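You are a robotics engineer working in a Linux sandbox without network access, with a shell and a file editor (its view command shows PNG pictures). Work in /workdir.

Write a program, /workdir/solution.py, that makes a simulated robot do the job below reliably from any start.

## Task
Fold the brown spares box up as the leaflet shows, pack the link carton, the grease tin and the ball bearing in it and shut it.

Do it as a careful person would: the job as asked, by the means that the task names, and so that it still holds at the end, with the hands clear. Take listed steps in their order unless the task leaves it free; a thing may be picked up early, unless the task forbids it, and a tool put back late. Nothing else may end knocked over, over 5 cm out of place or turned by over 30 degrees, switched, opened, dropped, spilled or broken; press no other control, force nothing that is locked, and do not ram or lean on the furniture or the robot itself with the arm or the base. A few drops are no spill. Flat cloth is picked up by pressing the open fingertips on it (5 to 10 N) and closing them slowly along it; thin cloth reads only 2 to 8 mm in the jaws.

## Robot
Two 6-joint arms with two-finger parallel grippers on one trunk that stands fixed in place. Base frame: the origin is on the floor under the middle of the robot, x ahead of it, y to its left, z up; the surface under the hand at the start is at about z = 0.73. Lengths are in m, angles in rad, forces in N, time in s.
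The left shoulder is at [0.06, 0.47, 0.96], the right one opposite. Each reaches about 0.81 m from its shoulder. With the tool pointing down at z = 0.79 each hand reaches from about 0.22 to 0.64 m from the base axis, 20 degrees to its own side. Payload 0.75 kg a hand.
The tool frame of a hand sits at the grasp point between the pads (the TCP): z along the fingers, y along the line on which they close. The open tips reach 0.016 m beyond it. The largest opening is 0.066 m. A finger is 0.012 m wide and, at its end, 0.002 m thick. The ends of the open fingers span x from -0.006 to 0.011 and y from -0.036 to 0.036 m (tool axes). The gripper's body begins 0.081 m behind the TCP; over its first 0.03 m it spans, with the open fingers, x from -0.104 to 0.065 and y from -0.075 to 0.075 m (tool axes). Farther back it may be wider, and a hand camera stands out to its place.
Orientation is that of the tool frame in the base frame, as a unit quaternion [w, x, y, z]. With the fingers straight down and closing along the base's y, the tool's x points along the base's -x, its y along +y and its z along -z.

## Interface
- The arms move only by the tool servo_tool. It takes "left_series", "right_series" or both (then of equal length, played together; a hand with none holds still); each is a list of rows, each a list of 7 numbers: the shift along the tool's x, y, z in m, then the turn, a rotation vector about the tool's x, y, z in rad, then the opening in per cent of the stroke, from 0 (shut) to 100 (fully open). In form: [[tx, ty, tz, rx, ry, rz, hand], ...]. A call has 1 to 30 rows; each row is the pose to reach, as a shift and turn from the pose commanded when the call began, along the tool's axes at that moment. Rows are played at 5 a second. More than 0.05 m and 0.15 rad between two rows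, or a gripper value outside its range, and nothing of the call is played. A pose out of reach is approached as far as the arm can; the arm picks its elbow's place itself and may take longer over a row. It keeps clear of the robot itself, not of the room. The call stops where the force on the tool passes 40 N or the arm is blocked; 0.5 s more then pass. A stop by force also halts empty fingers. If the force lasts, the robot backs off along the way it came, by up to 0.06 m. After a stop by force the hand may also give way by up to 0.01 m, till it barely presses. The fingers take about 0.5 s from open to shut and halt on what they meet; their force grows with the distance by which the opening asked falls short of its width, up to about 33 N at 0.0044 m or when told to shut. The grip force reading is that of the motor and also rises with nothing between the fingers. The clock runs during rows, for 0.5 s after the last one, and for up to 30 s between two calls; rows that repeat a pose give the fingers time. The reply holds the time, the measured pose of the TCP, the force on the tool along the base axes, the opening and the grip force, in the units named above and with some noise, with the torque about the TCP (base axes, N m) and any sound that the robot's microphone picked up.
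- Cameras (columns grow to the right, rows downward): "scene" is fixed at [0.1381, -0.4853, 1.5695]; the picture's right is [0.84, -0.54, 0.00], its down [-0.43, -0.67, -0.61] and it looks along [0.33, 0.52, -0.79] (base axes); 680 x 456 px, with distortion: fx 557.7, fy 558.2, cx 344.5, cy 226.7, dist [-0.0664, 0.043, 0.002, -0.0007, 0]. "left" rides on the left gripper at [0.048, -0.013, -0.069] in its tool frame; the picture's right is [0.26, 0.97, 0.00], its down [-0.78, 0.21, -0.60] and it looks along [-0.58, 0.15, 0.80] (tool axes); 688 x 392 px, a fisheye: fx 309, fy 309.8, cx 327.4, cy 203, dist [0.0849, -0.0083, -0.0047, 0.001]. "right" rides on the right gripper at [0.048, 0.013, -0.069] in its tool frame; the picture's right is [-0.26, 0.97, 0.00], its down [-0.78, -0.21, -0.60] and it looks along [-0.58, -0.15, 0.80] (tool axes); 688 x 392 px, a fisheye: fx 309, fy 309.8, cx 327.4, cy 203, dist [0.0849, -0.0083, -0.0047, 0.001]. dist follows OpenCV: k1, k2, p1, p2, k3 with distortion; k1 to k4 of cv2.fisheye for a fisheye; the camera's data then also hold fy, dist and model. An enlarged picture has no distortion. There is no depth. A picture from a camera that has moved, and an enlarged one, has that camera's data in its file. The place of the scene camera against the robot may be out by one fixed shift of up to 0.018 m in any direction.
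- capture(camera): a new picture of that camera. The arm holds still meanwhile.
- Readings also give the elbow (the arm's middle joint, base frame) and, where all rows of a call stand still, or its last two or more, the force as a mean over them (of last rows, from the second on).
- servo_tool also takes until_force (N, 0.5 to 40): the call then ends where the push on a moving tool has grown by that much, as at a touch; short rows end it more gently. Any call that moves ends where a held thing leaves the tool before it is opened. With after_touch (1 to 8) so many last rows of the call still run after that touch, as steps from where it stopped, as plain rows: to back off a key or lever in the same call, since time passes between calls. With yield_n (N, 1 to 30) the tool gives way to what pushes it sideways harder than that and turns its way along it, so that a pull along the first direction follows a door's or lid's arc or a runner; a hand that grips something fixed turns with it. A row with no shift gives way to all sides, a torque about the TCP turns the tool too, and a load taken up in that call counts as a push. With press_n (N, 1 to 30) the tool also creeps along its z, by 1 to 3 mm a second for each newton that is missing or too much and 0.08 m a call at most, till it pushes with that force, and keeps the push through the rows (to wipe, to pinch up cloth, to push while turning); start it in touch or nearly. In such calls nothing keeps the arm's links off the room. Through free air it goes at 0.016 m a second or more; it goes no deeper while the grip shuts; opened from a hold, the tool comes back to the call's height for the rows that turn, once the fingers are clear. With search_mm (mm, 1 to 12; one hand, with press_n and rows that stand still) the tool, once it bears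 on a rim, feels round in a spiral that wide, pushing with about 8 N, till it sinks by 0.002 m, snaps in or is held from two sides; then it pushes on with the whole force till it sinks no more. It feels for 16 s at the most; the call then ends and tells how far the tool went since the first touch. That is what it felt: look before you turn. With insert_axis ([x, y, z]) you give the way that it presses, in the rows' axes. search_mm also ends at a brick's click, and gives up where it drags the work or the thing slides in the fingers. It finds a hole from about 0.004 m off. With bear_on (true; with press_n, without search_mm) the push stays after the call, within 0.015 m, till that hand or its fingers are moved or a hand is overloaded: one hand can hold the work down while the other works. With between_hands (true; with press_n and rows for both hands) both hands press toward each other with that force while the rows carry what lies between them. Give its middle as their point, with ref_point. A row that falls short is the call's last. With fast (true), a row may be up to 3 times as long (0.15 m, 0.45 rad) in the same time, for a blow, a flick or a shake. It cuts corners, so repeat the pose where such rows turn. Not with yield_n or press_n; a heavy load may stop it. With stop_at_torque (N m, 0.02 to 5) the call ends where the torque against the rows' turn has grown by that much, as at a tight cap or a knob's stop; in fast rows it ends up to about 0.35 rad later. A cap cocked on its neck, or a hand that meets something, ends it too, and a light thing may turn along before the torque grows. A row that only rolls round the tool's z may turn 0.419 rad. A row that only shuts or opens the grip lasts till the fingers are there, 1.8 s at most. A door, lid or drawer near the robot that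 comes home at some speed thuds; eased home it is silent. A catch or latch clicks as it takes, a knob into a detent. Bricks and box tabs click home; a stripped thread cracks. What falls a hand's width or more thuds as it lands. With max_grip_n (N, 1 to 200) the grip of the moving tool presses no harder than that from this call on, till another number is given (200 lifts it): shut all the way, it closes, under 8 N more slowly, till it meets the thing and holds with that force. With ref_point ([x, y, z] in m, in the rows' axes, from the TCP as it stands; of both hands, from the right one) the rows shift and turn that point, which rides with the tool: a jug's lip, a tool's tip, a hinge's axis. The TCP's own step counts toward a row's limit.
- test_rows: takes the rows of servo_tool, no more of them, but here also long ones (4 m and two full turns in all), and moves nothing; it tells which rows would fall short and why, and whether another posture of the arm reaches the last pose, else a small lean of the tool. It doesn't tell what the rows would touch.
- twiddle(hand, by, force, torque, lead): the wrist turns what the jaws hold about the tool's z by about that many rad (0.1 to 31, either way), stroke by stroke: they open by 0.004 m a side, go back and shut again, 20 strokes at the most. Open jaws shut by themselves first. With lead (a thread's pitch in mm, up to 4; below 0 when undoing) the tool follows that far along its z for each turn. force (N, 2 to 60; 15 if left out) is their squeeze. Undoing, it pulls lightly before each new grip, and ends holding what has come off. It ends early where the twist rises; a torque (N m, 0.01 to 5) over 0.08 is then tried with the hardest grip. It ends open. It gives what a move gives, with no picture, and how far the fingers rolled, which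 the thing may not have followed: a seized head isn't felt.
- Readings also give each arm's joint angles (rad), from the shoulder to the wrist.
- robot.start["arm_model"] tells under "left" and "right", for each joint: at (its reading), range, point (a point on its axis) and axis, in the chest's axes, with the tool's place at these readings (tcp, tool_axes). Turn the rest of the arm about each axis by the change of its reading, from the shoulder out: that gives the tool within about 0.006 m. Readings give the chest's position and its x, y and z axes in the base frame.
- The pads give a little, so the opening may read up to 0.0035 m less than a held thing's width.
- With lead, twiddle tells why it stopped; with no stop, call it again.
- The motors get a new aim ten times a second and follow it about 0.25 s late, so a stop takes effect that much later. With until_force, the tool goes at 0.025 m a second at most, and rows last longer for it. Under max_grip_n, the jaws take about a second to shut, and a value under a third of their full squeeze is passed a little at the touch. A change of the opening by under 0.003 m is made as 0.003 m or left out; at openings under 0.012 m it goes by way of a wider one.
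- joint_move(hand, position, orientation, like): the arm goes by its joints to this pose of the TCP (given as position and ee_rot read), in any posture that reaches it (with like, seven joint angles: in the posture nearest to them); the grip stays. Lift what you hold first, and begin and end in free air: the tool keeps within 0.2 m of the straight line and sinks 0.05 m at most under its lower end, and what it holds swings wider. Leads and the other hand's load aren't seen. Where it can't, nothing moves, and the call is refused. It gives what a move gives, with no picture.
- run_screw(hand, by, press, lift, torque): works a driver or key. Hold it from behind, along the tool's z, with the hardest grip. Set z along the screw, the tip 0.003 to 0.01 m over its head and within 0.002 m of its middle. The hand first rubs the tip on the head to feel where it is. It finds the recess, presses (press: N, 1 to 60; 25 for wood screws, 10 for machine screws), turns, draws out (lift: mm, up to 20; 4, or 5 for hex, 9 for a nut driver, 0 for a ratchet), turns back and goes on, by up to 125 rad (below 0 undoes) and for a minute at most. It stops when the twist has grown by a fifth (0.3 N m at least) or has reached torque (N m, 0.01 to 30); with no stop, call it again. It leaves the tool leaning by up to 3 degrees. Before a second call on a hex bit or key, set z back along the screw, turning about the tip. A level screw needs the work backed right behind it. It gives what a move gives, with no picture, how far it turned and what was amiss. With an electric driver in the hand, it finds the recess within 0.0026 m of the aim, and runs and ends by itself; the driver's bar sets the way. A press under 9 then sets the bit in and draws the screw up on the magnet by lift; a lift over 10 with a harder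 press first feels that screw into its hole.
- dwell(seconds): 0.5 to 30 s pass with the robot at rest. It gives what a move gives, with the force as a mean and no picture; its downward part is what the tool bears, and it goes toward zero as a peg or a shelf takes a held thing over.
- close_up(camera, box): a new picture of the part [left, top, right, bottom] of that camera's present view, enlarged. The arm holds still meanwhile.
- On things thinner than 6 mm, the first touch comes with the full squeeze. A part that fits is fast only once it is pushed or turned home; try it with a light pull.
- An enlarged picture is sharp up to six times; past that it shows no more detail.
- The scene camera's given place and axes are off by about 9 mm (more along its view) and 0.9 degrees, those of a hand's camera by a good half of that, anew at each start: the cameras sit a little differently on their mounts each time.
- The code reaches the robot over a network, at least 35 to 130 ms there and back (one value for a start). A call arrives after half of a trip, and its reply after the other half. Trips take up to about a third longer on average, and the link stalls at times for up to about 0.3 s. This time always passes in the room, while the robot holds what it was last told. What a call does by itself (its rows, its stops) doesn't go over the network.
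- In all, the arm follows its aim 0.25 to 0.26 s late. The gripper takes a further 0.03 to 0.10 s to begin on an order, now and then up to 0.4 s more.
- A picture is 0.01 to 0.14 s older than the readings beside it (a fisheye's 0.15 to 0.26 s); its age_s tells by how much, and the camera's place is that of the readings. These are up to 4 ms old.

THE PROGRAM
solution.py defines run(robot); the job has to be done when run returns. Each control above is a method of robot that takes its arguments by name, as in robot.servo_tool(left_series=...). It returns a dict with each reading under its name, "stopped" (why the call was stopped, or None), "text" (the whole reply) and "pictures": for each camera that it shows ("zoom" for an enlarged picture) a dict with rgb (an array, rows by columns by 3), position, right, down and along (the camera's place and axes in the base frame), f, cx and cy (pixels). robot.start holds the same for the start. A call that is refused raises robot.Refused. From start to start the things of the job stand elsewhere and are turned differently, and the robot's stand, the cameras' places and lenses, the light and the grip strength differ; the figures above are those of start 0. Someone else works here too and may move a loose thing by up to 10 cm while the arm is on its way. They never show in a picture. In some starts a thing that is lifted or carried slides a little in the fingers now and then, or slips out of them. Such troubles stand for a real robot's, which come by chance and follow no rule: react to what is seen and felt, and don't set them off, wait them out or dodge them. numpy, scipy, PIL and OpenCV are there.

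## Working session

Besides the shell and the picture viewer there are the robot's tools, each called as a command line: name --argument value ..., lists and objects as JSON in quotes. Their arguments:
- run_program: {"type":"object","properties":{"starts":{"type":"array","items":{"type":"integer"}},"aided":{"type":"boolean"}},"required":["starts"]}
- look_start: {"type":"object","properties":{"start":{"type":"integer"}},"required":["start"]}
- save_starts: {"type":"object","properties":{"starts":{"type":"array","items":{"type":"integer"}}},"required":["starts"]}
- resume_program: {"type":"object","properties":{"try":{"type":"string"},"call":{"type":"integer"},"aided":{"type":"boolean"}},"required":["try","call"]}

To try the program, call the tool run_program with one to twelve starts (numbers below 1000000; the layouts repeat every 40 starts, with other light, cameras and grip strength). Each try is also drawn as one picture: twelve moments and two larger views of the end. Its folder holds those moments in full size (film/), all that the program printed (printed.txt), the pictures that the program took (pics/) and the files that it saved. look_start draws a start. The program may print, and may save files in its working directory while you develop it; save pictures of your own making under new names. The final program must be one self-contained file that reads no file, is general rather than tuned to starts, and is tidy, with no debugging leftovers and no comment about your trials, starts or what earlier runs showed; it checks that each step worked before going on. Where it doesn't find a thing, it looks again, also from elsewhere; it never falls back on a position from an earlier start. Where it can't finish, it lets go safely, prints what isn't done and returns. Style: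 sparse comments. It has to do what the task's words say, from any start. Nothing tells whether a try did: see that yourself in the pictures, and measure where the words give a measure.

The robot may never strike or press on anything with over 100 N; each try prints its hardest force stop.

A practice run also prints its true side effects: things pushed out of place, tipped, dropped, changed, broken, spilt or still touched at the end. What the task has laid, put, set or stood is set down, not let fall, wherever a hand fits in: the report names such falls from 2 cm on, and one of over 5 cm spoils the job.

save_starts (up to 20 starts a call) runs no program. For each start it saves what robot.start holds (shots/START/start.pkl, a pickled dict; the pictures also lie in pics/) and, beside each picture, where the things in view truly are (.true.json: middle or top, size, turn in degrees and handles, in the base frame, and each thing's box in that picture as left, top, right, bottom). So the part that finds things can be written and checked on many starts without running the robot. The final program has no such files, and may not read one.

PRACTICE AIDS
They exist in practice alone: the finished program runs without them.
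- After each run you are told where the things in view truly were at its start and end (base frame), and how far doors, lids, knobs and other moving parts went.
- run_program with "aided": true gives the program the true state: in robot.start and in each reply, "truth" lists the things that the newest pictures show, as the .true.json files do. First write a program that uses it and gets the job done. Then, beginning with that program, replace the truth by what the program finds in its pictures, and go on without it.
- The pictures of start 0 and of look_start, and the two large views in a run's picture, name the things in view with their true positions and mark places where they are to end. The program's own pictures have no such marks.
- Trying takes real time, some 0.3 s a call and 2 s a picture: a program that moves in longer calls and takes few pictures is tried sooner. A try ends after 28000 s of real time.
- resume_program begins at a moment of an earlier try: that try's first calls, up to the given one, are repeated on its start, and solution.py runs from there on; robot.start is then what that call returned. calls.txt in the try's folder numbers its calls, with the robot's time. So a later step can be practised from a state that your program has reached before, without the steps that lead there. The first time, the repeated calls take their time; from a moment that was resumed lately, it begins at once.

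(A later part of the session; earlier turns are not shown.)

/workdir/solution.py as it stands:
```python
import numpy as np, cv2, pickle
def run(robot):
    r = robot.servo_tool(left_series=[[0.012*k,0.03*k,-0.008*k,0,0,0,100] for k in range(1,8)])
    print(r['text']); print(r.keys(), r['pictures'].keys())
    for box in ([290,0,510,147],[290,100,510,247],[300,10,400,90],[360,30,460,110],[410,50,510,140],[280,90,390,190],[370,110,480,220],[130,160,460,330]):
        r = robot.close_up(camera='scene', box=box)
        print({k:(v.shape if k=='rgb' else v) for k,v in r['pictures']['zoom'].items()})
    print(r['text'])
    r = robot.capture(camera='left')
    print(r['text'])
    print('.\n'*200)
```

```bash
mkdir -p /workdir/dev && cd /workdir
cat > dev/core.py <<'EOF'
import numpy as np
import cv2
from scipy.spatial.transform import Rotation as Rot

UP = np.array([0.0, 0.0, 1.0])
TIP = 0.016


def unit(v):
    v = np.asarray(v, float)
    return v / np.linalg.norm(v)


def frame(R=None, p=(0, 0, 0)):
    T = np.eye(4)
    if R is not None:
        T[:3, :3] = R
    T[:3, 3] = p
    return T


def rot(axis, deg):
    return Rot.from_rotvec(unit(axis) * np.radians(deg)).as_matrix()


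def inv(T):
    return frame(T[:3, :3].T, -T[:3, :3].T @ T[:3, 3])


def apply(T, pts):
    return np.asarray(pts, float) @ T[:3, :3].T + T[:3, 3]


def rotvec(R):
    return Rot.from_matrix(R).as_rotvec()


def axes(z, y):
    """Tool axes with the fingers along z, closing as nearly as possible along y."""
    z = unit(z)
    y = unit(np.asarray(y, float) - z * np.dot(y, z))
    return np.column_stack([np.cross(y, z), y, z])


def blend(A, B, s):
    R = A[:3, :3] @ Rot.from_rotvec(s * rotvec(A[:3, :3].T @ B[:3, :3])).as_matrix()
    return frame(R, (1 - s) * A[:3, 3] + s * B[:3, 3])


def planar(x, y, yaw, z=0.73):
    return frame(rot(UP, yaw), (x, y, z))


def read_pose(reply, hand):
    w, x, y, z = reply[hand + '_ee_rot']
    return frame(Rot.from_quat([x, y, z, w]).as_matrix(), reply[hand + '_position'])


class Camera:
    def __init__(self, pic):
        self.rgb = pic['rgb']
        R = np.column_stack([pic['right'], pic['down'], pic['along']]).astype(float)
        self.T = frame(Rot.from_matrix(R).as_matrix(), pic['position'])
        self.f = np.array([pic['f'], pic.get('fy', pic['f'])], float)
        self.c = np.array([pic['cx'], pic['cy']], float)
        self.model = pic.get('model')
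        self.dist = np.array(pic.get('dist', []), float)

    def pixels(self, P):
        """Pixels of points given in the camera's axes."""
        P = np.asarray(P, float)
        x, y, z = P[..., 0], P[..., 1], P[..., 2]
        k = self.dist
        if self.model == 'fisheye':
            r = np.maximum(np.hypot(x, y), 1e-9)
            t = np.minimum(np.arctan2(r, z), 1.55)
            s = t * (1 + t**2 * (k[0] + t**2 * (k[1] + t**2 * (k[2] + t**2 * k[3])))) / r
            u, v = x * s, y * s
        else:
            z = np.maximum(z, 1e-3)
            u, v = x / z, y / z
            if len(k):
                r2 = np.minimum(u * u + v * v, 2.0)
                s = 1 + r2 * (k[0] + r2 * (k[1] + r2 * k[4]))
                u, v = (u * s + 2 * k[2] * u * v + k[3] * (r2 + 2 * u * u),
                        v * s + k[2] * (r2 + 2 * v * v) + 2 * k[3] * u * v)
        return np.stack([u, v], -1) * self.f + self.c

    def project(self, P):
        return self.pixels(apply(inv(self.T), P))

    def rays(self, px):
        """Unit rays in the base frame through these pixels."""
        px = np.asarray(px, float).reshape(-1, 2)
        n = (px - self.c) / self.f
        if self.model == 'fisheye':
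            k = self.dist
            r = np.maximum(np.linalg.norm(n, axis=1), 1e-9)
            t = r.copy()
            for _ in range(12):
                t = r / (1 + t**2 * (k[0] + t**2 * (k[1] + t**2 * (k[2] + t**2 * k[3]))))
            d = np.column_stack([n * (np.sin(t) / r)[:, None], np.cos(t)])
        else:
            if len(self.dist):
                n = cv2.undistortPoints(n[:, None], np.eye(3), self.dist)[:, 0]
            d = np.column_stack([n, np.ones(len(n))])
            d /= np.linalg.norm(d, axis=1)[:, None]
        return d @ self.T[:3, :3].T

    def on_plane(self, px, z):
        d = self.rays(px)
        return self.T[:3, 3] + d * ((z - self.T[2, 3]) / np.minimum(d[:, 2], -1e-6))[:, None]
EOF
cat > dev/rig0.py <<'EOF'
import pickle, time
SHORT = lambda n: n.replace('brown spares box ', '').replace('left', 'L').replace('right', 'R').replace(' ', '')

class Rig:
    def __init__(self, robot, cmd=None):
        self.robot = robot
        self.last = robot.start
        self.log = []
        self.cmd, self.grip = {}, {}
        for h in ('left', 'right'):
            M = read_pose(self.last, h)
            self.cmd[h] = M.copy()
            self.grip[h] = 100.0 * self.last[h + '_finger_gap'] / 0.066
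            self.grip[h] = min(100.0, max(0.0, self.grip[h]))
        self.truth = {}
        self.note(robot.start, 'start')
        self.t0 = time.time()

    def note(self, r, tag):
        if 'left_position' in r:
            self.last = r
        for t in r.get('truth', []) or []:
            self.truth[t['name']] = t
        self.log.append(dict(tag=tag, reply={k: v for k, v in r.items() if k not in ('pictures',)},
                             cams={k: {a: b for a, b in v.items() if a != 'rgb'} for k, v in r.get('pictures', {}).items()},
                             cmd={h: self.cmd[h].copy() for h in self.cmd}, last={k: v for k, v in self.last.items() if k not in ('pictures', 'truth', 'text')}))

    def save(self):
        pickle.dump(self.log, open('log.pkl', 'wb'))

    def meas(self, h):
        return read_pose(self.last, h)

    def play(self, paths, step=0.03, turn=0.12, hold=0, **kw):
        """paths: hand -> list of (pose, grip); lists are of equal length."""
        n = len(next(iter(paths.values())))
        rows = {h: [] for h in paths}
        cur = {h: (self.cmd[h], self.grip[h]) for h in paths}
        for i in range(n):
            m = 1
            for h in paths:
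                A, B = cur[h][0], paths[h][i][0]
                m = max(m, int(np.ceil(np.linalg.norm(A[:3, 3] - B[:3, 3]) / step - 1e-6)),
                        int(np.ceil(np.linalg.norm(rotvec(A[:3, :3].T @ B[:3, :3])) / turn - 1e-6)))
            for h in paths:
                B, g = paths[h][i]
                g = cur[h][1] if g is None else g
                for k in range(1, m + 1):
                    rows[h].append((blend(cur[h][0], B, k / m), cur[h][1] + (g - cur[h][1]) * k / m))
                cur[h] = (B, g)
        for h in paths:
            rows[h] += [rows[h][-1]] * hold
        total = len(next(iter(rows.values())))
        for a in range(0, total, 30):
            args = {}
            for h in paths:
                Ci = inv(self.cmd[h])
                out = []
                for T, g in rows[h][a:a + 30]:
                    D = Ci @ T
                    out.append([*map(float, D[:3, 3]), *map(float, rotvec(D[:3, :3])), float(min(100, max(0, g)))])
                args[h + '_series'] = out
            r = self.robot.servo_tool(**args, **kw)
            for h in paths:
                self.cmd[h], self.grip[h] = rows[h][min(a + 29, total - 1)]
            self.note(r, 'move')
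            if r['stopped']:
                print('STOP', r['stopped'])
                for h in paths:
                    self.cmd[h] = self.meas(h)
                break
        return r

    def go(self, h, T, g=None, **kw):
        return self.play({h: [(T, g)]}, **kw)

    def snap(self, cam, box=None):
        r = self.robot.capture(camera=cam) if box is None else self.robot.close_up(camera=cam, box=[int(v) for v in box])
        self.note(r, 'snap ' + cam)
        return Camera(r['pictures'][cam if box is None else 'zoom'])

    def zoom(self, centre, size):
        sc = Camera(self.robot.start['pictures']['scene']) if not hasattr(self, 'scene') else self.scene
        u, v = sc.project(centre)
        w = size * sc.f[0] / np.linalg.norm(sc.T[:3, 3] - centre) / 2
        h = w * 456 / 680
        u, v = np.clip(u, w, 680 - w), np.clip(v, h, 456 - h)
        return self.snap('scene', [u - w, v - h, u + w, v + h])

    def angles(self):
        r = self.log[-1]['reply']
        return ' '.join(f"{SHORT(t['name'])}={t['now']:.0f}" for t in r.get('truth', []) if 'now' in t and abs(t['now']) > 0.4)

    def true_box(self):
        T = self.truth
        b = T['brown spares box']
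        return planar(b['centre'][0], b['centre'][1], b['yaw'])

    def show(self, h):
        M, C = self.meas(h), self.cmd[h]
        print(h[0], 't', self.last['time'], 'p', M[:3, 3].round(4), 'e', ((M[:3, 3] - C[:3, 3]) * 1000).round(1),
              'er', np.degrees(rotvec(M[:3, :3] @ C[:3, :3].T)).round(1), 'F', self.last[h + '_force'], 'gap', self.last[h + '_finger_gap'])
EOF
cat > dev/e1.py <<'EOF'
def run(robot):
    np.set_printoptions(suppress=True, linewidth=200)
    g = Rig(robot)
    B = g.true_box()
    down = axes([0, 0, -1], [0, 1, 0])
    g.go('right', frame(down, [0.3, -0.42, 1.0]))
    g.show('right')
    for p, z in [([0.40, 0.30, 1.0], [-0.5, 0, -1]), ([0.42, 0.10, 0.95], [-0.45, 0, -1]), ([0.36, 0.10, 0.85], [0, 0, -1]), ([0.36, 0.10, 0.80], [0.4, -0.5, -1]),([0.36, 0.25, 0.80], [0, -0.7, -1])]:
        g.go('left', frame(axes(z, [0, 1, 0]), p)); g.show('left')
        g.go('left', g.cmd['left'], hold=2); g.show('left')
        g.snap('left')
        if p[2] < 0.86: g.zoom(g.meas('left')[:3, 3] + [0, 0, 0.06], 0.4)
    g.go('left', frame(down, [0.22, 0.42, 1.0]))
    g.zoom(apply(B, [0, 0, 0]), 0.42)
    g.zoom(apply(B, [0, 0.2, 0]), 0.42)
    for p, z in [([0.38, -0.1, 0.92], [-0.3, 0, -1]), ([0.36, -0.05, 0.85], [0, 0, -1]), ([0.38, 0.0, 0.80], [0.4, 0.5, -1])]:
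        g.go('right', frame(axes(z, [0, 1, 0]), p), hold=2); g.show('right')
        g.snap('right')
    g.save()
    print('wall', time.time() - g.t0)
EOF
cat > mk.sh <<'EOF'
#!/bin/sh
cd /workdir; (for f in "$@"; do cat dev/$f.py; echo; echo; done) > solution.py; python3 -m py_compile solution.py && echo built
EOF
chmod +x mk.sh; ./mk.sh core rig0 e1
```

```text
built
```

run_program --starts '[0]' --aided true

```text
start 0: the program ran to its end; ended at 29 s after 28 calls; force stops 0; side effects: none; picture: runs/005_start0/film.png
truly, at the start (base frame, m): brown spares box middle [0.383, 0.051, 0.731], turned 5.0 degrees; link carton middle [0.605, -0.185, 0.739], turned -106.0 degrees; brown spares box inside top [0.383, 0.053, 0.733], turned 5.0 degrees; grease tin middle [0.434, -0.265, 0.739], turned 164.0 degrees; ball bearing middle [0.607, -0.281, 0.739], turned -152.0 degrees; brown spares box inner wall middle [0.398, -0.116, 0.731], turned to -0.0 degrees (shut 90.0, open 0.0); brown spares box left side middle [0.277, 0.042, 0.731], turned to 0.0 degrees (shut 90.0, open 0.0); wheel fork middle [0.404, -0.489, 0.751], turned -88.0 degrees; brown spares box wall top middle [0.395, -0.088, 0.731], turned to -0.0 degrees (shut 90.0, open 0.0); brown spares box left front ear middle [0.287, -0.07, 0.731], turned to -0.0 degrees (shut 90.0, open 0.0); brown spares box left back ear middle [0.268, 0.153, 0.731], turned to 0.0 degrees (shut 90.0, open 0.0); wheel fork middle [0.274, -0.487, 0.751], turned -92.0 degrees; brown spares box front wall middle [0.393, -0.06, 0.731], turned to -0.0 degrees (shut 90.0, open 0.0); brown spares box back wall middle [0.374, 0.163, 0.731], turned to -0.0 degrees (shut 90.0, open 0.0); brown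 spares box right front ear middle [0.499, -0.052, 0.731], turned to -0.0 degrees (shut 90.0, open 0.0); brown spares box right side middle [0.49, 0.06, 0.731], turned to 0.0 degrees (shut 90.0, open 0.0)
truly, at the end (base frame, m): brown spares box middle [0.383, 0.051, 0.731], turned 5.0 degrees; link carton middle [0.605, -0.185, 0.739], turned -106.0 degrees; brown spares box inside top [0.383, 0.053, 0.733], turned 5.0 degrees; grease tin middle [0.434, -0.265, 0.739], turned 164.0 degrees; ball bearing middle [0.607, -0.281, 0.739], turned -152.0 degrees; brown spares box front wall middle [0.393, -0.06, 0.731], turned to -0.0 degrees (shut 90.0, open 0.0); brown spares box left side middle [0.277, 0.042, 0.731], turned to 0.0 degrees (shut 90.0, open 0.0); brown spares box wall top middle [0.395, -0.088, 0.731], turned to -0.0 degrees (shut 90.0, open 0.0); brown spares box left front ear middle [0.287, -0.07, 0.731], turned to -0.0 degrees (shut 90.0, open 0.0); brown spares box right side middle [0.49, 0.06, 0.731], turned to 0.0 degrees (shut 90.0, open 0.0); brown spares box inner wall middle [0.398, -0.116, 0.731], turned to -0.0 degrees (shut 90.0, open 0.0); brown spares box right front ear middle [0.499, -0.052, 0.731], turned to -0.0 degrees (shut 90.0, open 0.0); brown spares box back wall middle [0.374, 0.163, 0.731], turned to -0.0 degrees (shut 90.0, open 0.0); brown spares box left back ear middle [0.268, 0.153, 0.731], turned to 0.0 degrees (shut 90.0, open 0.0); brown spares box right back ear middle [0.48, 0.171, 0.731], turned to 0.0 degrees (shut 90.0, open 0.0); brown spares box lid middle [0.365, 0.269, 0.731], turned to 0.0 degrees (shut 90.0, open 0.0)
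truly, parts that move: brown spares box inner wall turns from 90 (shut) to 0 (open) degrees: -0 at the start, -0 to -0 on the way, -0 at the end; brown spares box left side turns from 90 (shut) to 0 (open) degrees: 0 at the start, 0 to 0 on the way, 0 at the end; brown spares box wall top turns from 90 (shut) to 0 (open) degrees: -0 at the start, -0 to -0 on the way, -0 at the end; brown spares box left front ear turns from 90 (shut) to 0 (open) degrees: -0 at the start, -0 to -0 on the way, -0 at the end; brown spares box left back ear turns from 90 (shut) to 0 (open) degrees: 0 at the start, 0 to 0 on the way, 0 at the end; brown spares box front wall turns from 90 (shut) to 0 (open) degrees: -0 at the start, -0 to -0 on the way, -0 at the end; brown spares box back wall turns from 90 (shut) to 0 (open) degrees: -0 at the start, -0 to -0 on the way, -0 at the end; brown spares box right front ear turns from 90 (shut) to 0 (open) degrees: -0 at the start, -0 to -0 on the way, -0 at the end
r t 1.8 p [ 0.3021 -0.417   1.0009] e [2.1 3.  0.9] er [ 0.2 -0.3  0.1] F [2.0, 1.3, 1.4] gap 0.066
l t 4.4 p [0.3974 0.3008 1.0011] e [-2.6  0.8  1.1] er [-0.6  0.3  0.3] F [-3.0, 1.4, -2.0] gap 0.066
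l t 5.6 p [0.3975 0.3008 1.001 ] e [-2.5  0.8  1. ] er [-0.6  0.4  0.3] F [-4.1, 0.7, -0.9] gap 0.066
l t 7.8 p [0.4201 0.1015 0.951 ] e [0.1 1.5 1. ] er [-0.3  0.5 -0.3] F [-5.5, 4.3, -2.2] gap 0.066
l t 8.9 p [0.4208 0.1011 0.9515] e [0.8 1.1 1.5] er [-0.4  0.3 -0.4] F [-5.0, 4.6, -0.8] gap 0.066
l t 10.5 p [0.3594 0.0987 0.8456] e [-0.6 -1.3 -4.4] er [ 0.2  1.  -0.1] F [3.3, -3.4, -1.3] gap 0.066
l t 11.7 p [0.3599 0.0995 0.8456] e [-0.1 -0.5 -4.4] er [ 0.2  0.8 -0.2] F [3.5, -3.6, -0.9] gap 0.066
l t 13.6 p [0.3606 0.0994 0.7987] e [ 0.6 -0.6 -1.3] er [0.3 0.5 0.4] F [1.8, -1.4, -1.7] gap 0.066
l t 14.8 p [0.3605 0.0999 0.7983] e [ 0.5 -0.1 -1.7] er [0.3 0.1 0.2] F [1.2, -1.8, -1.2] gap 0.066
l t 17.0 p [0.3596 0.2462 0.8006] e [-0.4 -3.8  0.6] er [-0.8  0.1  0.3] F [2.3, -0.9, -0.7] gap 0.066
l t 18.2 p [0.3592 0.2461 0.8007] e [-0.8 -3.9  0.7] er [-0.8  0.   0.1] F [2.2, -0.4, -0.3] gap 0.066
r t 24.8 p [ 0.3813 -0.1027  0.9199] e [ 1.3 -2.7 -0.1] er [-0.7 -0.3  0.1] F [-5.2, -5.0, -0.8] gap 0.066
r t 26.4 p [ 0.3639 -0.0499  0.8526] e [3.9 0.1 2.6] er [ 0.  -0.7  0.1] F [0.8, 0.4, 1.3] gap 0.066
r t 28.6 p [ 0.3858 -0.0018  0.801 ] e [ 5.8 -1.8  1. ] er [-0.5 -0.5 -0.4] F [1.8, 1.6, 1.0] gap 0.066
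wall 21.738149642944336
```

```bash
cd /workdir; ls runs/005_start0/pics/*.png | xargs -n1 basename | tr '\n' ' '; cat > mont.py <<'EOF'
import sys,cv2,numpy as np,glob
def montage(files,cols=3,w=680,out='pics/m.png'):
    ims=[]
    for f in files:
        i=cv2.imread(f) if isinstance(f,str) else f
        i=cv2.resize(i,(w,int(i.shape[0]*w/i.shape[1])),interpolation=cv2.INTER_AREA)
        if isinstance(f,str): cv2.putText(i,f.split('/')[-1][:-4],(4,16),0,0.5,(0,255,255),1)
        ims.append(i)
    rows=[]
    for r in range(0,len(ims),cols):
        row=ims[r:r+cols]; h=max(i.shape[0] for i in row)
        row=[np.pad(i,((0,h-i.shape[0]),(0,0),(0,0))) for i in row]
        row+= [np.zeros((h,w,3),np.uint8)]*(cols-len(row))
        rows.append(np.hstack(row))
    cv2.imwrite(out,np.vstack(rows))
if __name__=='__main__':
    run=sorted(glob.glob(f'runs/*{sys.argv[1]}_start*'))[-1] if sys.argv[1]!='-' else sorted(glob.glob('runs/*'))[-1]
    fs=sorted(f for f in glob.glob(run+'/pics/*.png') if not f.split('/')[-1].startswith('000'))
    sel=sys.argv[2] if len(sys.argv)>2 else ':'
    cols=int(sys.argv[3]) if len(sys.argv)>3 else 3
    w=int(sys.argv[4]) if len(sys.argv)>4 else 600
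    if len(sys.argv)>5: fs=[f for f in fs if sys.argv[5] in f.split('/')[-1]]
    fs=eval(f'fs[{sel}]') if ':' in sel else [fs[int(i)] for i in sel.split(',')]
    montage(fs,cols,w)
EOF
python3 mont.py - : 3 660
```

```text
000_left.png 000_right.png 000_scene.png 005_left.png 008_left.png 012_left.png 013_zoom.png 016_left.png 017_zoom.png 021_left.png 022_zoom.png 024_zoom.png 025_zoom.png 028_right.png 030_right.png 032_right.png 
```

View /workdir/pics/m.png

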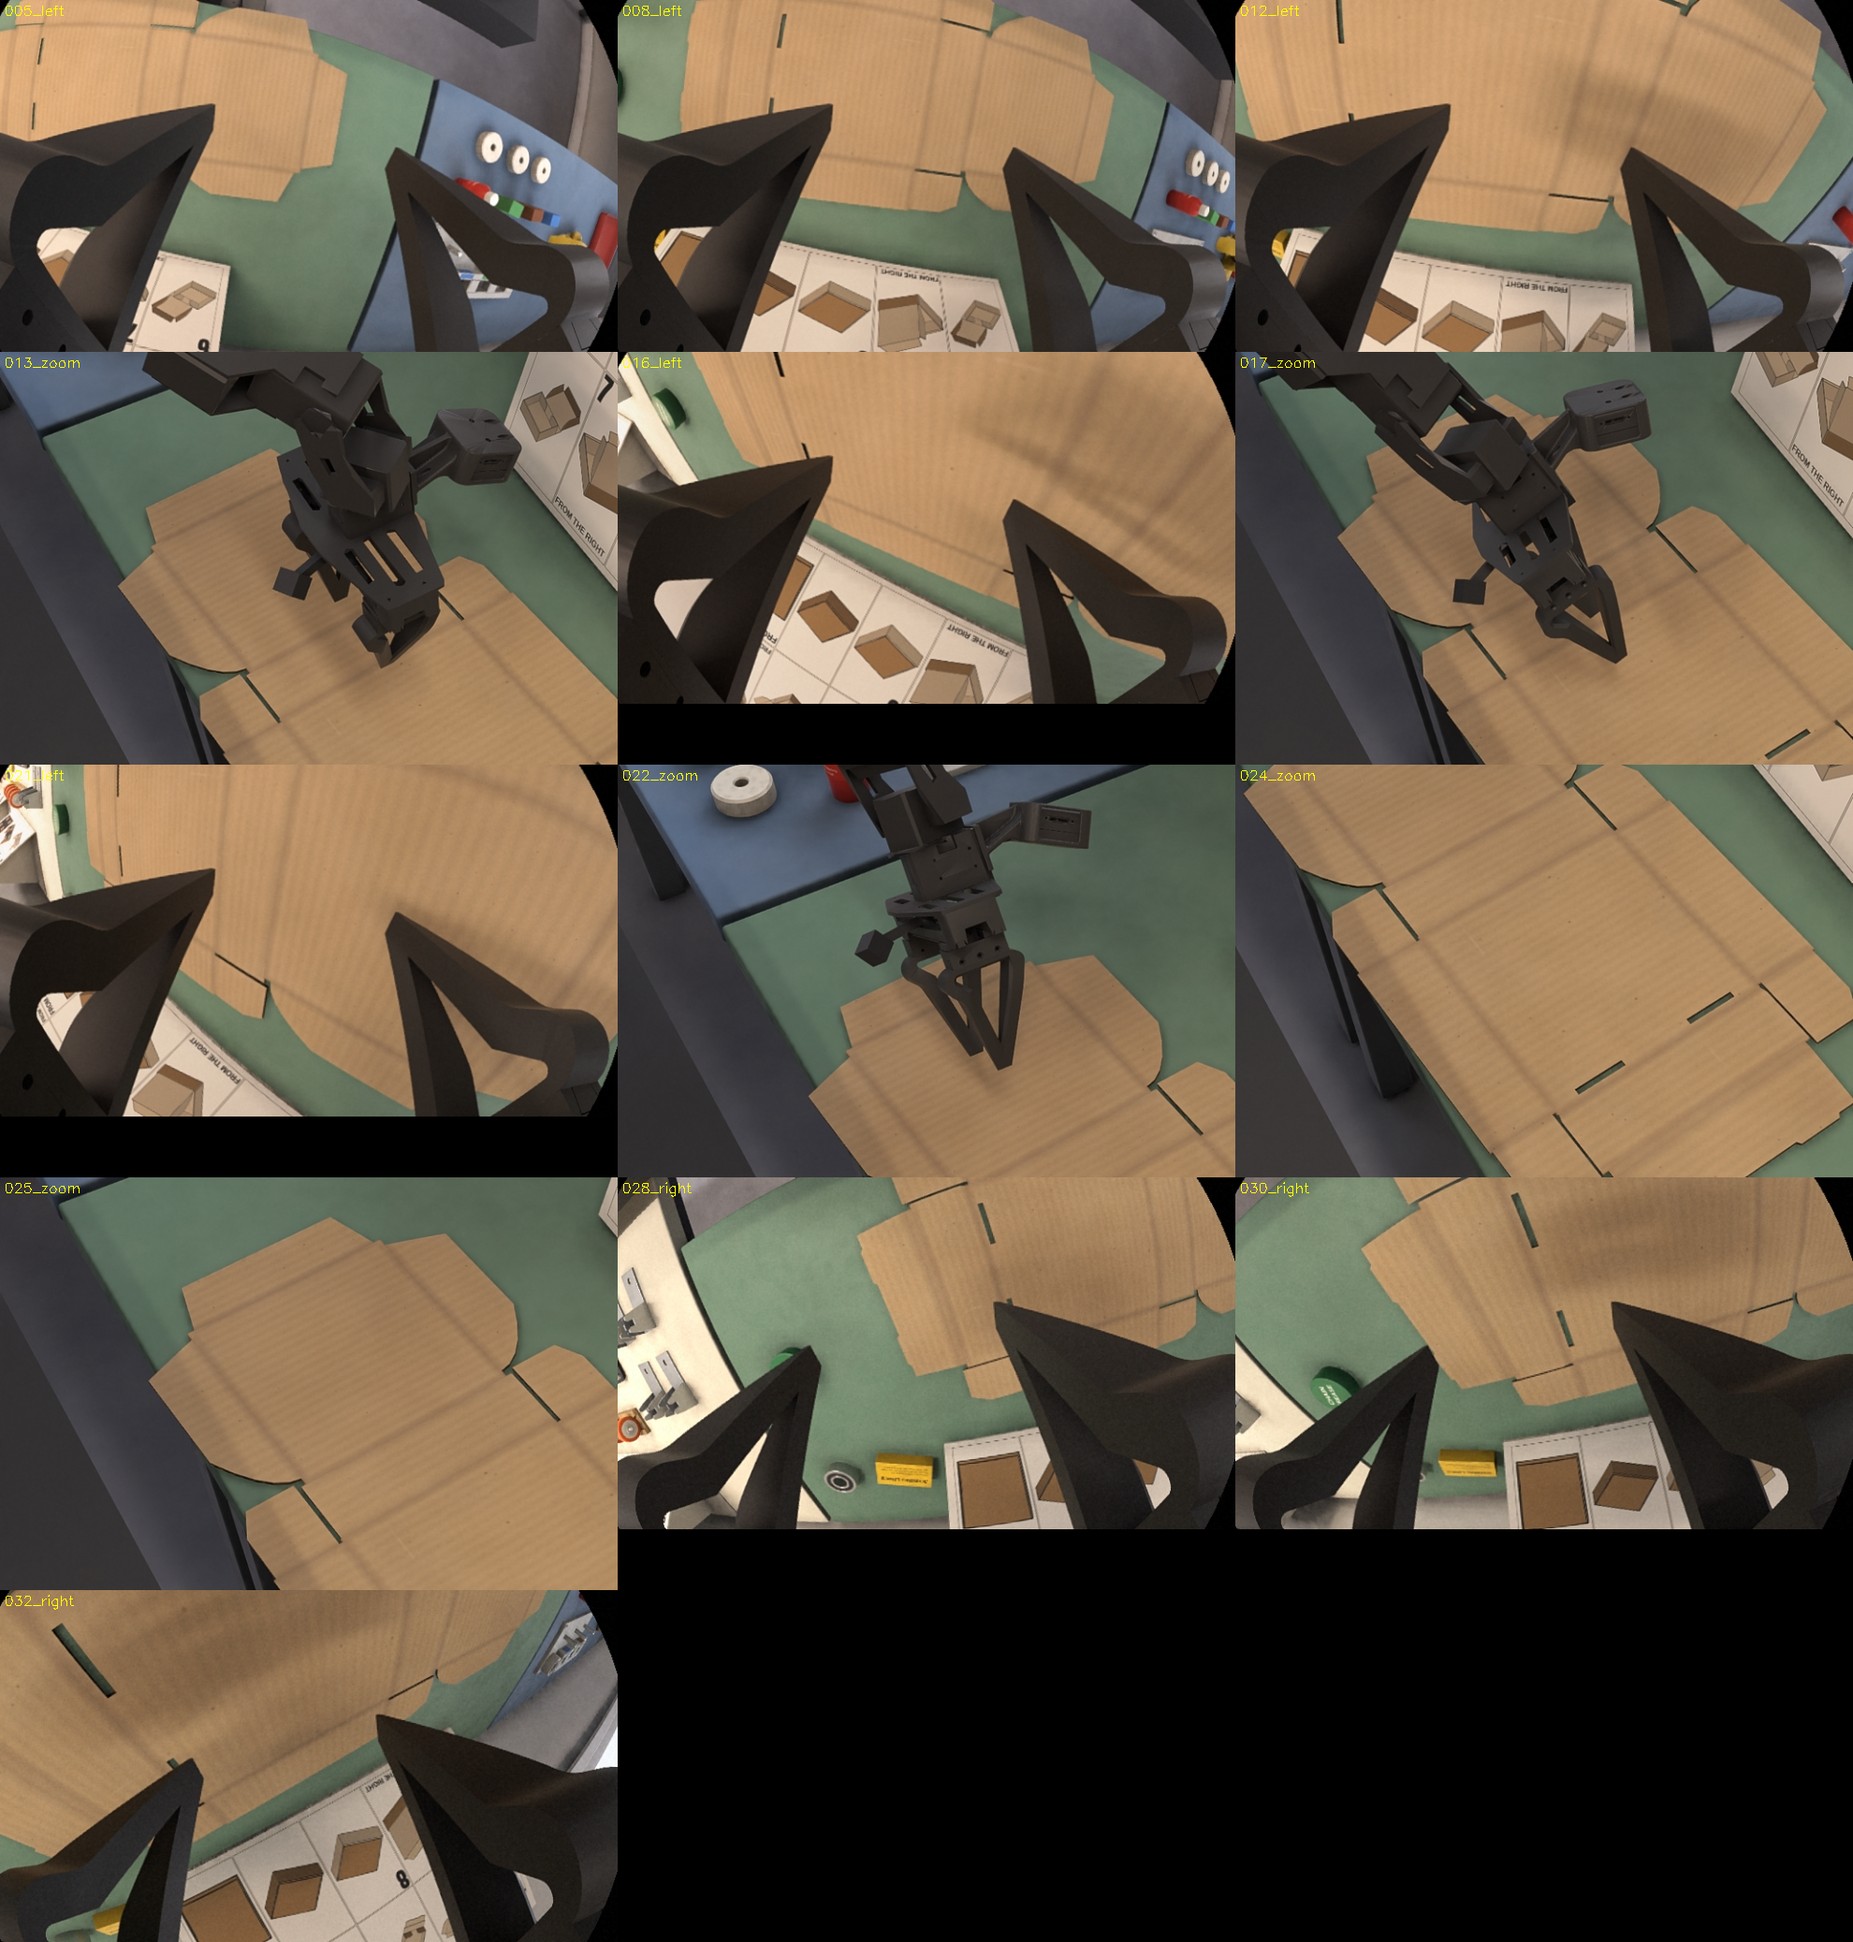

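```bash
cd /workdir; cat > an.py <<'EOF'
import sys,json,glob,pickle
exec(open('/workdir/dev/core.py').read())
np.set_printoptions(suppress=True,linewidth=200,precision=4)
def load(path):
    d=json.load(open(path[:-4]+'.json')); d['rgb']=cv2.imread(path)[:,:,::-1].copy(); return Camera(d)
def rectify(cam,B,xr,yr,s,z=0.003):
    Y,X=np.meshgrid(np.arange(*yr,1/s),np.arange(*xr,1/s))
    P=apply(B,np.stack([X/1000,Y/1000,np.full_like(X,z)],-1))
    uv=cam.project(P).astype(np.float32)
    return cv2.remap(cam.rgb,uv[...,0],uv[...,1],cv2.INTER_CUBIC)
EOF
python3 -c "
exec(open('an.py').read())
B=planar(0.383,0.051,4.8)
a=load('runs/005_start0/pics/024_zoom.png'); b=load('runs/005_start0/pics/025_zoom.png'); c=load('runs/005_start0/pics/000_scene.png')
s=3.4; xr=(-150,150); yr=(-210,370)
A=rectify(a,B,xr,yr,s); Bb=rectify(b,B,xr,yr,s)
k=int((130+210)*s)
I=A.copy(); I[:,k:]=Bb[:,k:]
I=np.ascontiguousarray(I[:,:,::-1])
for x in range(-150,150,50):
    cv2.line(I,(0,int((x+150)*s)),(I.shape[1],int((x+150)*s)),(255,255,255),1); cv2.putText(I,str(x),(0,int((x+150)*s)+12),0,0.5,(0,255,255))
for y in range(-200,370,50):
    cv2.line(I,(int((y+210)*s),0),(int((y+210)*s),2000),(255,255,255),1); cv2.putText(I,str(y),(int((y+210)*s),30),0,0.5,(0,255,255))
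cv2.imwrite('pics/m.png',I)
"
```

```text
(no output)
```

View /workdir/pics/m.png

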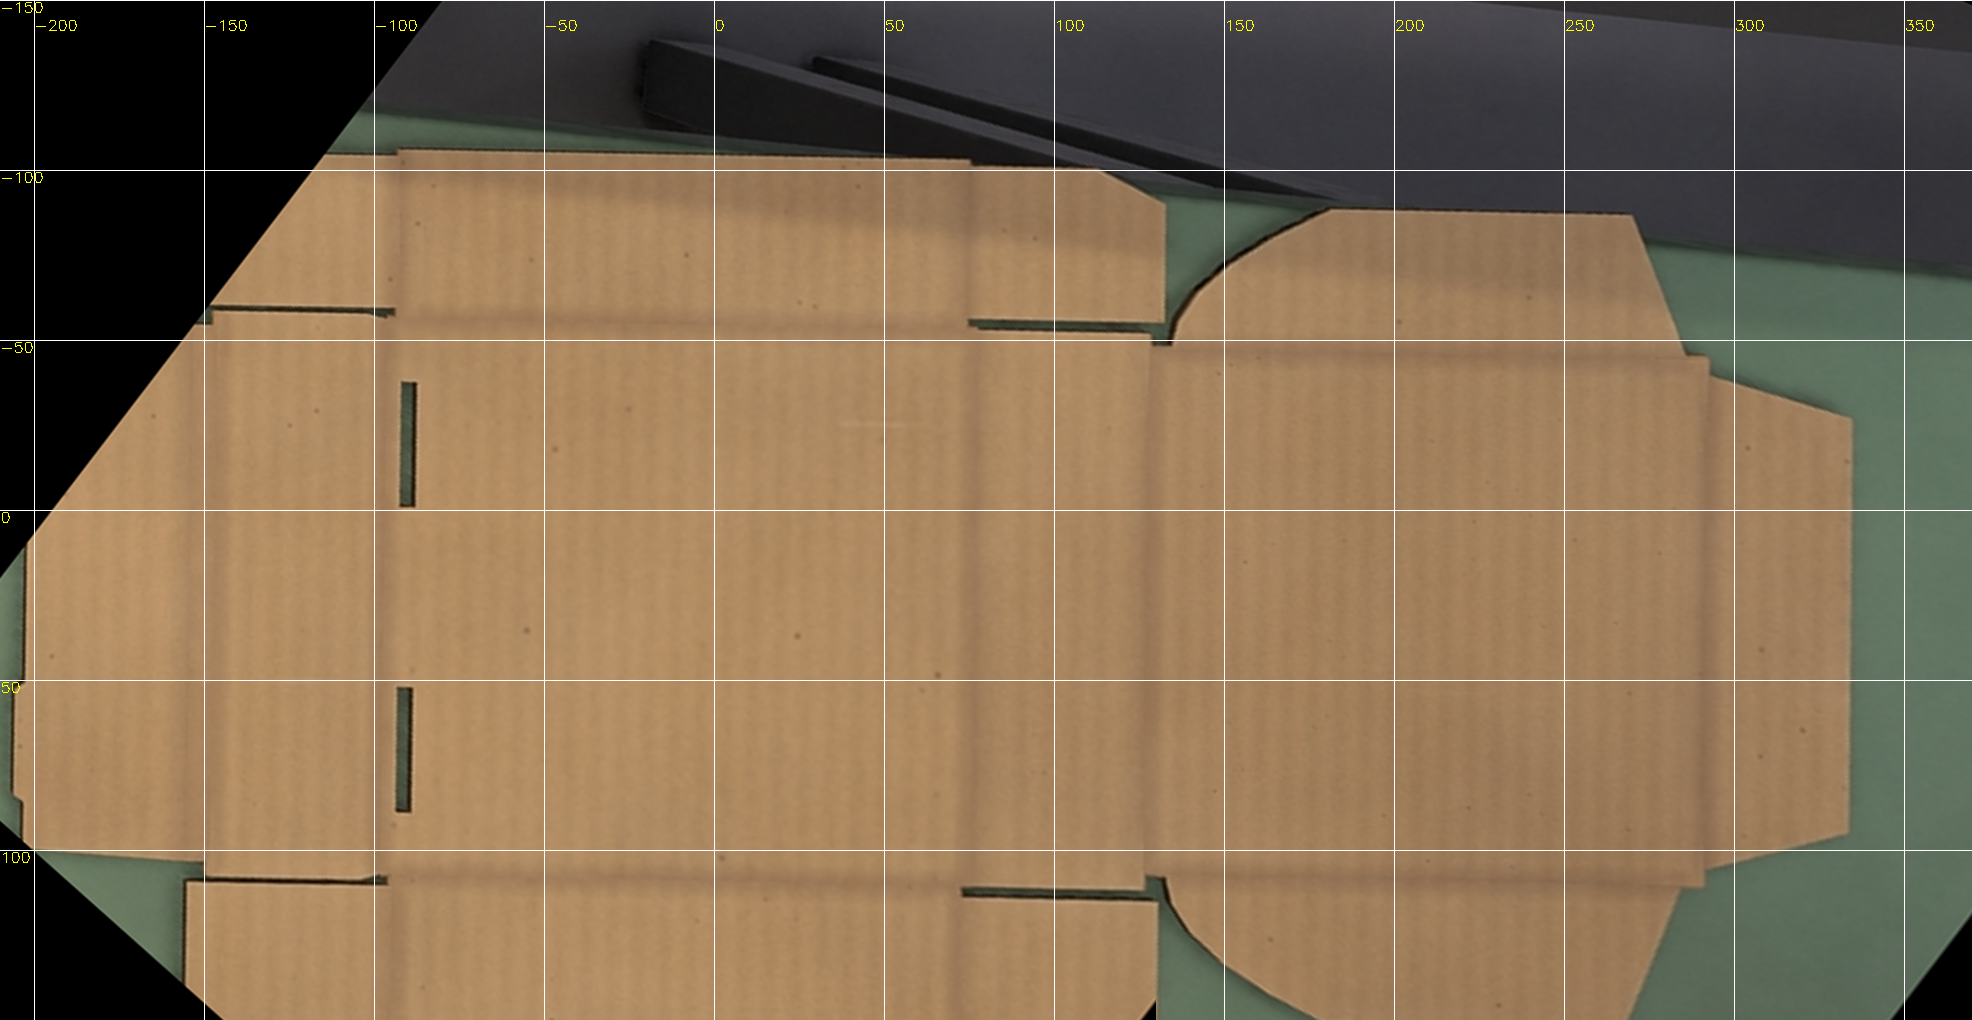

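```bash
cd /workdir; cat > fit_outline.py <<'EOF'
exec(open('an.py').read())
from scipy.optimize import least_squares
from scipy.ndimage import map_coordinates, gaussian_filter
# half outline as segments between named vertices
V0=dict(a=(0,-190),b=(27,-190),c=(29,-192.9),d=(60,-192.9),e=(62,-190),f=(76,-190),g=(78.5,-139),
 h=(83.5,-142),i=(119.5,-142),j=(130,-122),k=(130,-85),l=(131.6,-83),m=(131.6,83),n=(130,85),o=(130,120),p=(119.5,139.2),q=(84.5,139.2),
 r=(77.5,143),s=(88,148),t=(99,157),u=(108,171),v=(115.8,188),w=(115.8,277),x=(77.5,292),y=(71,301),z=(60,340),A=(0,340),
 B=(26.5,-82),C=(63,-82),D=(63,-77.5),E=(26.5,-77.5))
segs=['ab','cd','ef','fg','hi','ij','jk','lm','no','op','pq','rs','st','tu','uv','vw','wx','yz','zA','CB','DC','ED','BE']
names=list(V0)
B=planar(0.383,0.051,4.8)
files=sorted(glob.glob('runs/005_start0/pics/0[0-3]*_*.png'))
files=[f for f in files if any(k in f for k in ['005_l','008_l','012_l','024_z','025_z','028_r','030_r','000_left','000_right','022_z','021_l'])]
cams=[load(f) for f in files]
def feat(c):
    im=c.rgb.astype(float); return gaussian_filter(im[...,0],0.6), gaussian_filter(im[...,0]-im[...,1],0.8)
F=[feat(c) for c in cams]
def pts(V,spec):
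    P=[];T=[]
    for sg,t,sx in spec:
        a=np.array(V[sg[0]]);b=np.array(V[sg[1]]); p=a+(b-a)*t; d=(b-a)/np.linalg.norm(b-a); n=np.array([d[1],-d[0]])
        P.append([p[0]*sx,p[1],3]);T.append([n[0]*sx,n[1],0])
    return np.array(P)/1000,np.array(T)
spec=[(sg,t,sx) for sg in segs for sx in(1,-1) for t in np.linspace(0.15,0.85,max(3,int(np.linalg.norm(np.subtract(V0[sg[0]],V0[sg[1]]))/5)))]
def camT(c,x):
    return inv(c.T)@B@frame(Rot.from_rotvec(x[3:]).as_matrix(),x[:3])
X=np.zeros((len(cams),6)); V=dict(V0)
def measure(c,f,x,V,rng):
    P,N=pts(V,spec); T=camT(c,x)
    s=np.linspace(-rng,rng,61)/1000
    uv=c.pixels(apply(T,P[:,None]+s[None,:,None]*N[:,None]))
    ok=(uv[...,0]>3).all(1)&(uv[...,1]>3).all(1)&(uv[...,0]<c.rgb.shape[1]-4).all(1)&(uv[...,1]<c.rgb.shape[0]-4).all(1)
    r=map_coordinates(f[0],[uv[...,1],uv[...,0]],order=1); rg=map_coordinates(f[1],[uv[...,1],uv[...,0]],order=1)
    prof=rg if rng>4 else r
    g=-(np.gradient(prof,axis=1)); k=g.argmax(1); i=np.arange(len(k))
    ok&=(k>1)&(k<59)&(rg[:,0]>15)&(prof[:,0]-prof[:,-1]>18)
    if rng>4: ok&=(r[:,-1]>50)|(rg[:,-1]<-10)
    return ok,uv[i,k]
def resid(c,x,V,ok,uv):
    P,N=pts(V,spec);T=camT(c,x);P=P[ok];N=N[ok]
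    p0=c.pixels(apply(T,P)); D=np.cross(N,[0,0,1]); t=c.pixels(apply(T,P+D*1e-4))-p0; t/=np.linalg.norm(t,axis=1)[:,None]
    e=uv[ok]-p0; return e[:,0]*t[:,1]-e[:,1]*t[:,0]
for ci,c in enumerate(cams):
    if c.model!='fisheye': X[ci,:2]=[0.027,-0.01]
    for rng in (30,20,12,8,5,3):
        ok,uv=measure(c,F[ci],X[ci],V,rng)
        X[ci]=least_squares(lambda x:np.r_[resid(c,x,V,ok,uv),x[:3]*20,x[3:]*10],X[ci],loss='cauchy',f_scale=max(1,rng/3)).x
    print(files[ci][-14:],ok.sum(),np.median(abs(resid(c,X[ci],V,ok,uv))).round(2),X[ci])
for it in range(3):
    M=[measure(c,F[i],X[i],V,2.5) for i,c in enumerate(cams)]
    def un(z): return z[:X.size].reshape(X.shape),dict(zip(names,z[X.size:].reshape(-1,2)))
    v0=np.array([V0[n] for n in names],float)
    w=np.full(v0.shape,0.15)
    for n,ax in [('l',0),('m',0),('z',1),('A',1),('c',1),('d',1),('a',0),('A',0)]: w[names.index(n),ax]=30
    def fun(z):
        x,v=un(z); return np.concatenate([resid(c,x[i],v,*M[i]) for i,c in enumerate(cams)]+[((z[X.size:].reshape(-1,2)-v0)*w).ravel()])
    z=least_squares(fun,np.r_[X.ravel(),np.array([V[n] for n in names],float).ravel()],loss='soft_l1',f_scale=0.7,x_scale='jac',max_nfev=8).x
    X,V=un(z)
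print({n:tuple(float(round(q,1)) for q in V[n]) for n in names})
for i,c in enumerate(cams):
    Tt=B@inv(camT(c,X[i]))
    D=inv(c.T)@Tt
    print(files[i][-14:],M[i][0].sum(),np.median(abs(resid(c,X[i],V,*M[i]))).round(2),'dpos base',((Tt[:3,3]-c.T[:3,3])*1000).round(1),'drot base',np.degrees(rotvec(Tt[:3,:3]@c.T[:3,:3].T)).round(2),'drot cam',np.degrees(rotvec(D[:3,:3])).round(2))
EOF
time python3 fit_outline.py
```

```text
s/000_left.png 249 0.43 [-0.0179 -0.0055 -0.0017 -0.0231  0.0514 -0.0181]
/000_right.png 103 0.5 [-0.0265 -0.0008  0.0209  0.0501  0.09    0.0305]
s/005_left.png 161 0.48 [-0.0096 -0.0108  0.0171 -0.0347  0.0258 -0.006 ]
s/008_left.png 198 0.47 [-0.0104 -0.0042  0.0088 -0.0462  0.0365 -0.0147]
s/012_left.png 147 0.46 [-0.0072  0.0013  0.0022 -0.0287  0.0362  0.0051]
s/021_left.png 101 0.33 [ 0.0178  0.0044 -0.0007 -0.048   0.016  -0.0272]
s/022_zoom.png 96 0.43 [ 0.0164 -0.024   0.0179  0.0005 -0.028  -0.035 ]
s/024_zoom.png 205 0.4 [ 0.0263 -0.0121  0.0025  0.0092  0.0016 -0.0146]
s/025_zoom.png 138 0.61 [ 0.0166 -0.0235  0.0216 -0.0131 -0.0231 -0.0335]
/028_right.png 127 0.3 [-0.012  -0.0055  0.0163  0.0446  0.1028  0.0303]
/030_right.png 153 0.4 [-0.0046 -0.0141  0.0066  0.0122  0.0894  0.0133]
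{'a': (0.0, -190.0), 'b': (27.0, -190.0), 'c': (29.0, -192.9), 'd': (60.1, -192.9), 'e': (62.0, -190.0), 'f': (75.7, -190.0), 'g': (78.5, -139.0), 'h': (83.5, -141.8), 'i': (119.5, -141.8), 'j': (129.7, -120.9), 'k': (129.4, -85.0), 'l': (131.6, -83.0), 'm': (131.6, 83.0), 'n': (129.4, 85.0), 'o': (129.4, 120.7), 'p': (119.5, 141.1), 'q': (84.5, 141.0), 'r': (77.6, 142.7), 's': (89.9, 147.5), 't': (101.7, 159.6), 'u': (109.9, 172.2), 'v': (118.6, 189.4), 'w': (118.5, 276.0), 'x': (77.8, 292.0), 'y': (71.3, 301.1), 'z': (60.3, 340.0), 'A': (0.0, 340.0), 'B': (26.3, -81.1), 'C': (62.7, -81.2), 'D': (63.4, -76.3), 'E': (26.2, -76.5)}
s/000_left.png 254 0.28 dpos base [-2.7 -4.7 -6. ] drot base [ 1.45 -2.99  1.08] drot cam [-3.23  1.21 -0.55]
/000_right.png 103 0.43 dpos base [-13.1  16.9  -9. ] drot base [-2.47 -5.26 -1.65] drot cam [-5.69 -1.87  0.79]
s/005_left.png 167 0.27 dpos base [ 2.1 -7.7 -4.8] drot base [ 3.01 -0.94  0.18] drot cam [-1.59  2.72  0.14]
s/008_left.png 203 0.27 dpos base [ 0.3 -7.  -5.6] drot base [ 2.62 -1.7   1.04] drot cam [-2.14  2.38 -0.76]
s/012_left.png 148 0.26 dpos base [-0.1 -5.9 -3.8] drot base [ 1.83 -2.2  -0.22] drot cam [-2.59  0.87  0.88]
s/021_left.png 104 0.44 dpos base [-13.8 -11.3  11.6] drot base [2.59 0.83 0.63] drot cam [-0.37  2.67  0.74]
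s/022_zoom.png 97 0.13 dpos base [-16.3  18.3   4.8] drot base [-0.77  0.21  0.85] drot cam [-0.76 -0.33 -0.81]
s/024_zoom.png 212 0.15 dpos base [-18.3  16.4   5.2] drot base [-0.69  0.12  0.8 ] drot cam [-0.65 -0.28 -0.8 ]
s/025_zoom.png 150 0.14 dpos base [-15.5  18.9   5.9] drot base [-0.81  0.27  0.85] drot cam [-0.83 -0.35 -0.8 ]
/028_right.png 128 0.25 dpos base [-13.6  16.7 -12.6] drot base [-1.98 -4.86 -1.86] drot cam [-5.02 -1.49  1.87]
/030_right.png 155 0.24 dpos base [-12.   17.3 -10.3] drot base [-0.16 -4.47 -1.03] drot cam [-4.37  0.17  1.41]
real	1m50.228s
user	1m51.620s
sys	0m0.254s
```

```bash
cd /workdir; python3 -c "
exec(open('an.py').read())
out=[]
for s,z in [(3,0.73),(3,0.833),(1,0.73),(1,0.833)]:
    c=load(f'shots/{s}/pics/000_scene.png')
    I=np.ascontiguousarray(rectify(c,planar(0,0,0,z),(-200,800),(-700,800),0.6,0)[:,:,::-1])
    I=cv2.convertScaleAbs(I,alpha=1.5)
    for x in range(-200,800,100):
        cv2.line(I,(0,int((x+200)*.6)),(2000,int((x+200)*.6)),(255,255,0),1); cv2.putText(I,str(x),(0,int((x+200)*.6)+12),0,0.5,(0,255,255))
    for y in range(-700,800,100):
        cv2.line(I,(int((y+700)*.6),0),(int((y+700)*.6),2000),(255,255,0),1); cv2.putText(I,str(y),(int((y+700)*.6),30),0,0.5,(0,255,255))
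    out.append(I)
cv2.imwrite('pics/m.png',np.vstack([np.hstack(out[:2]),np.hstack(out[2:])]))
"
```

```text
(no output)
```

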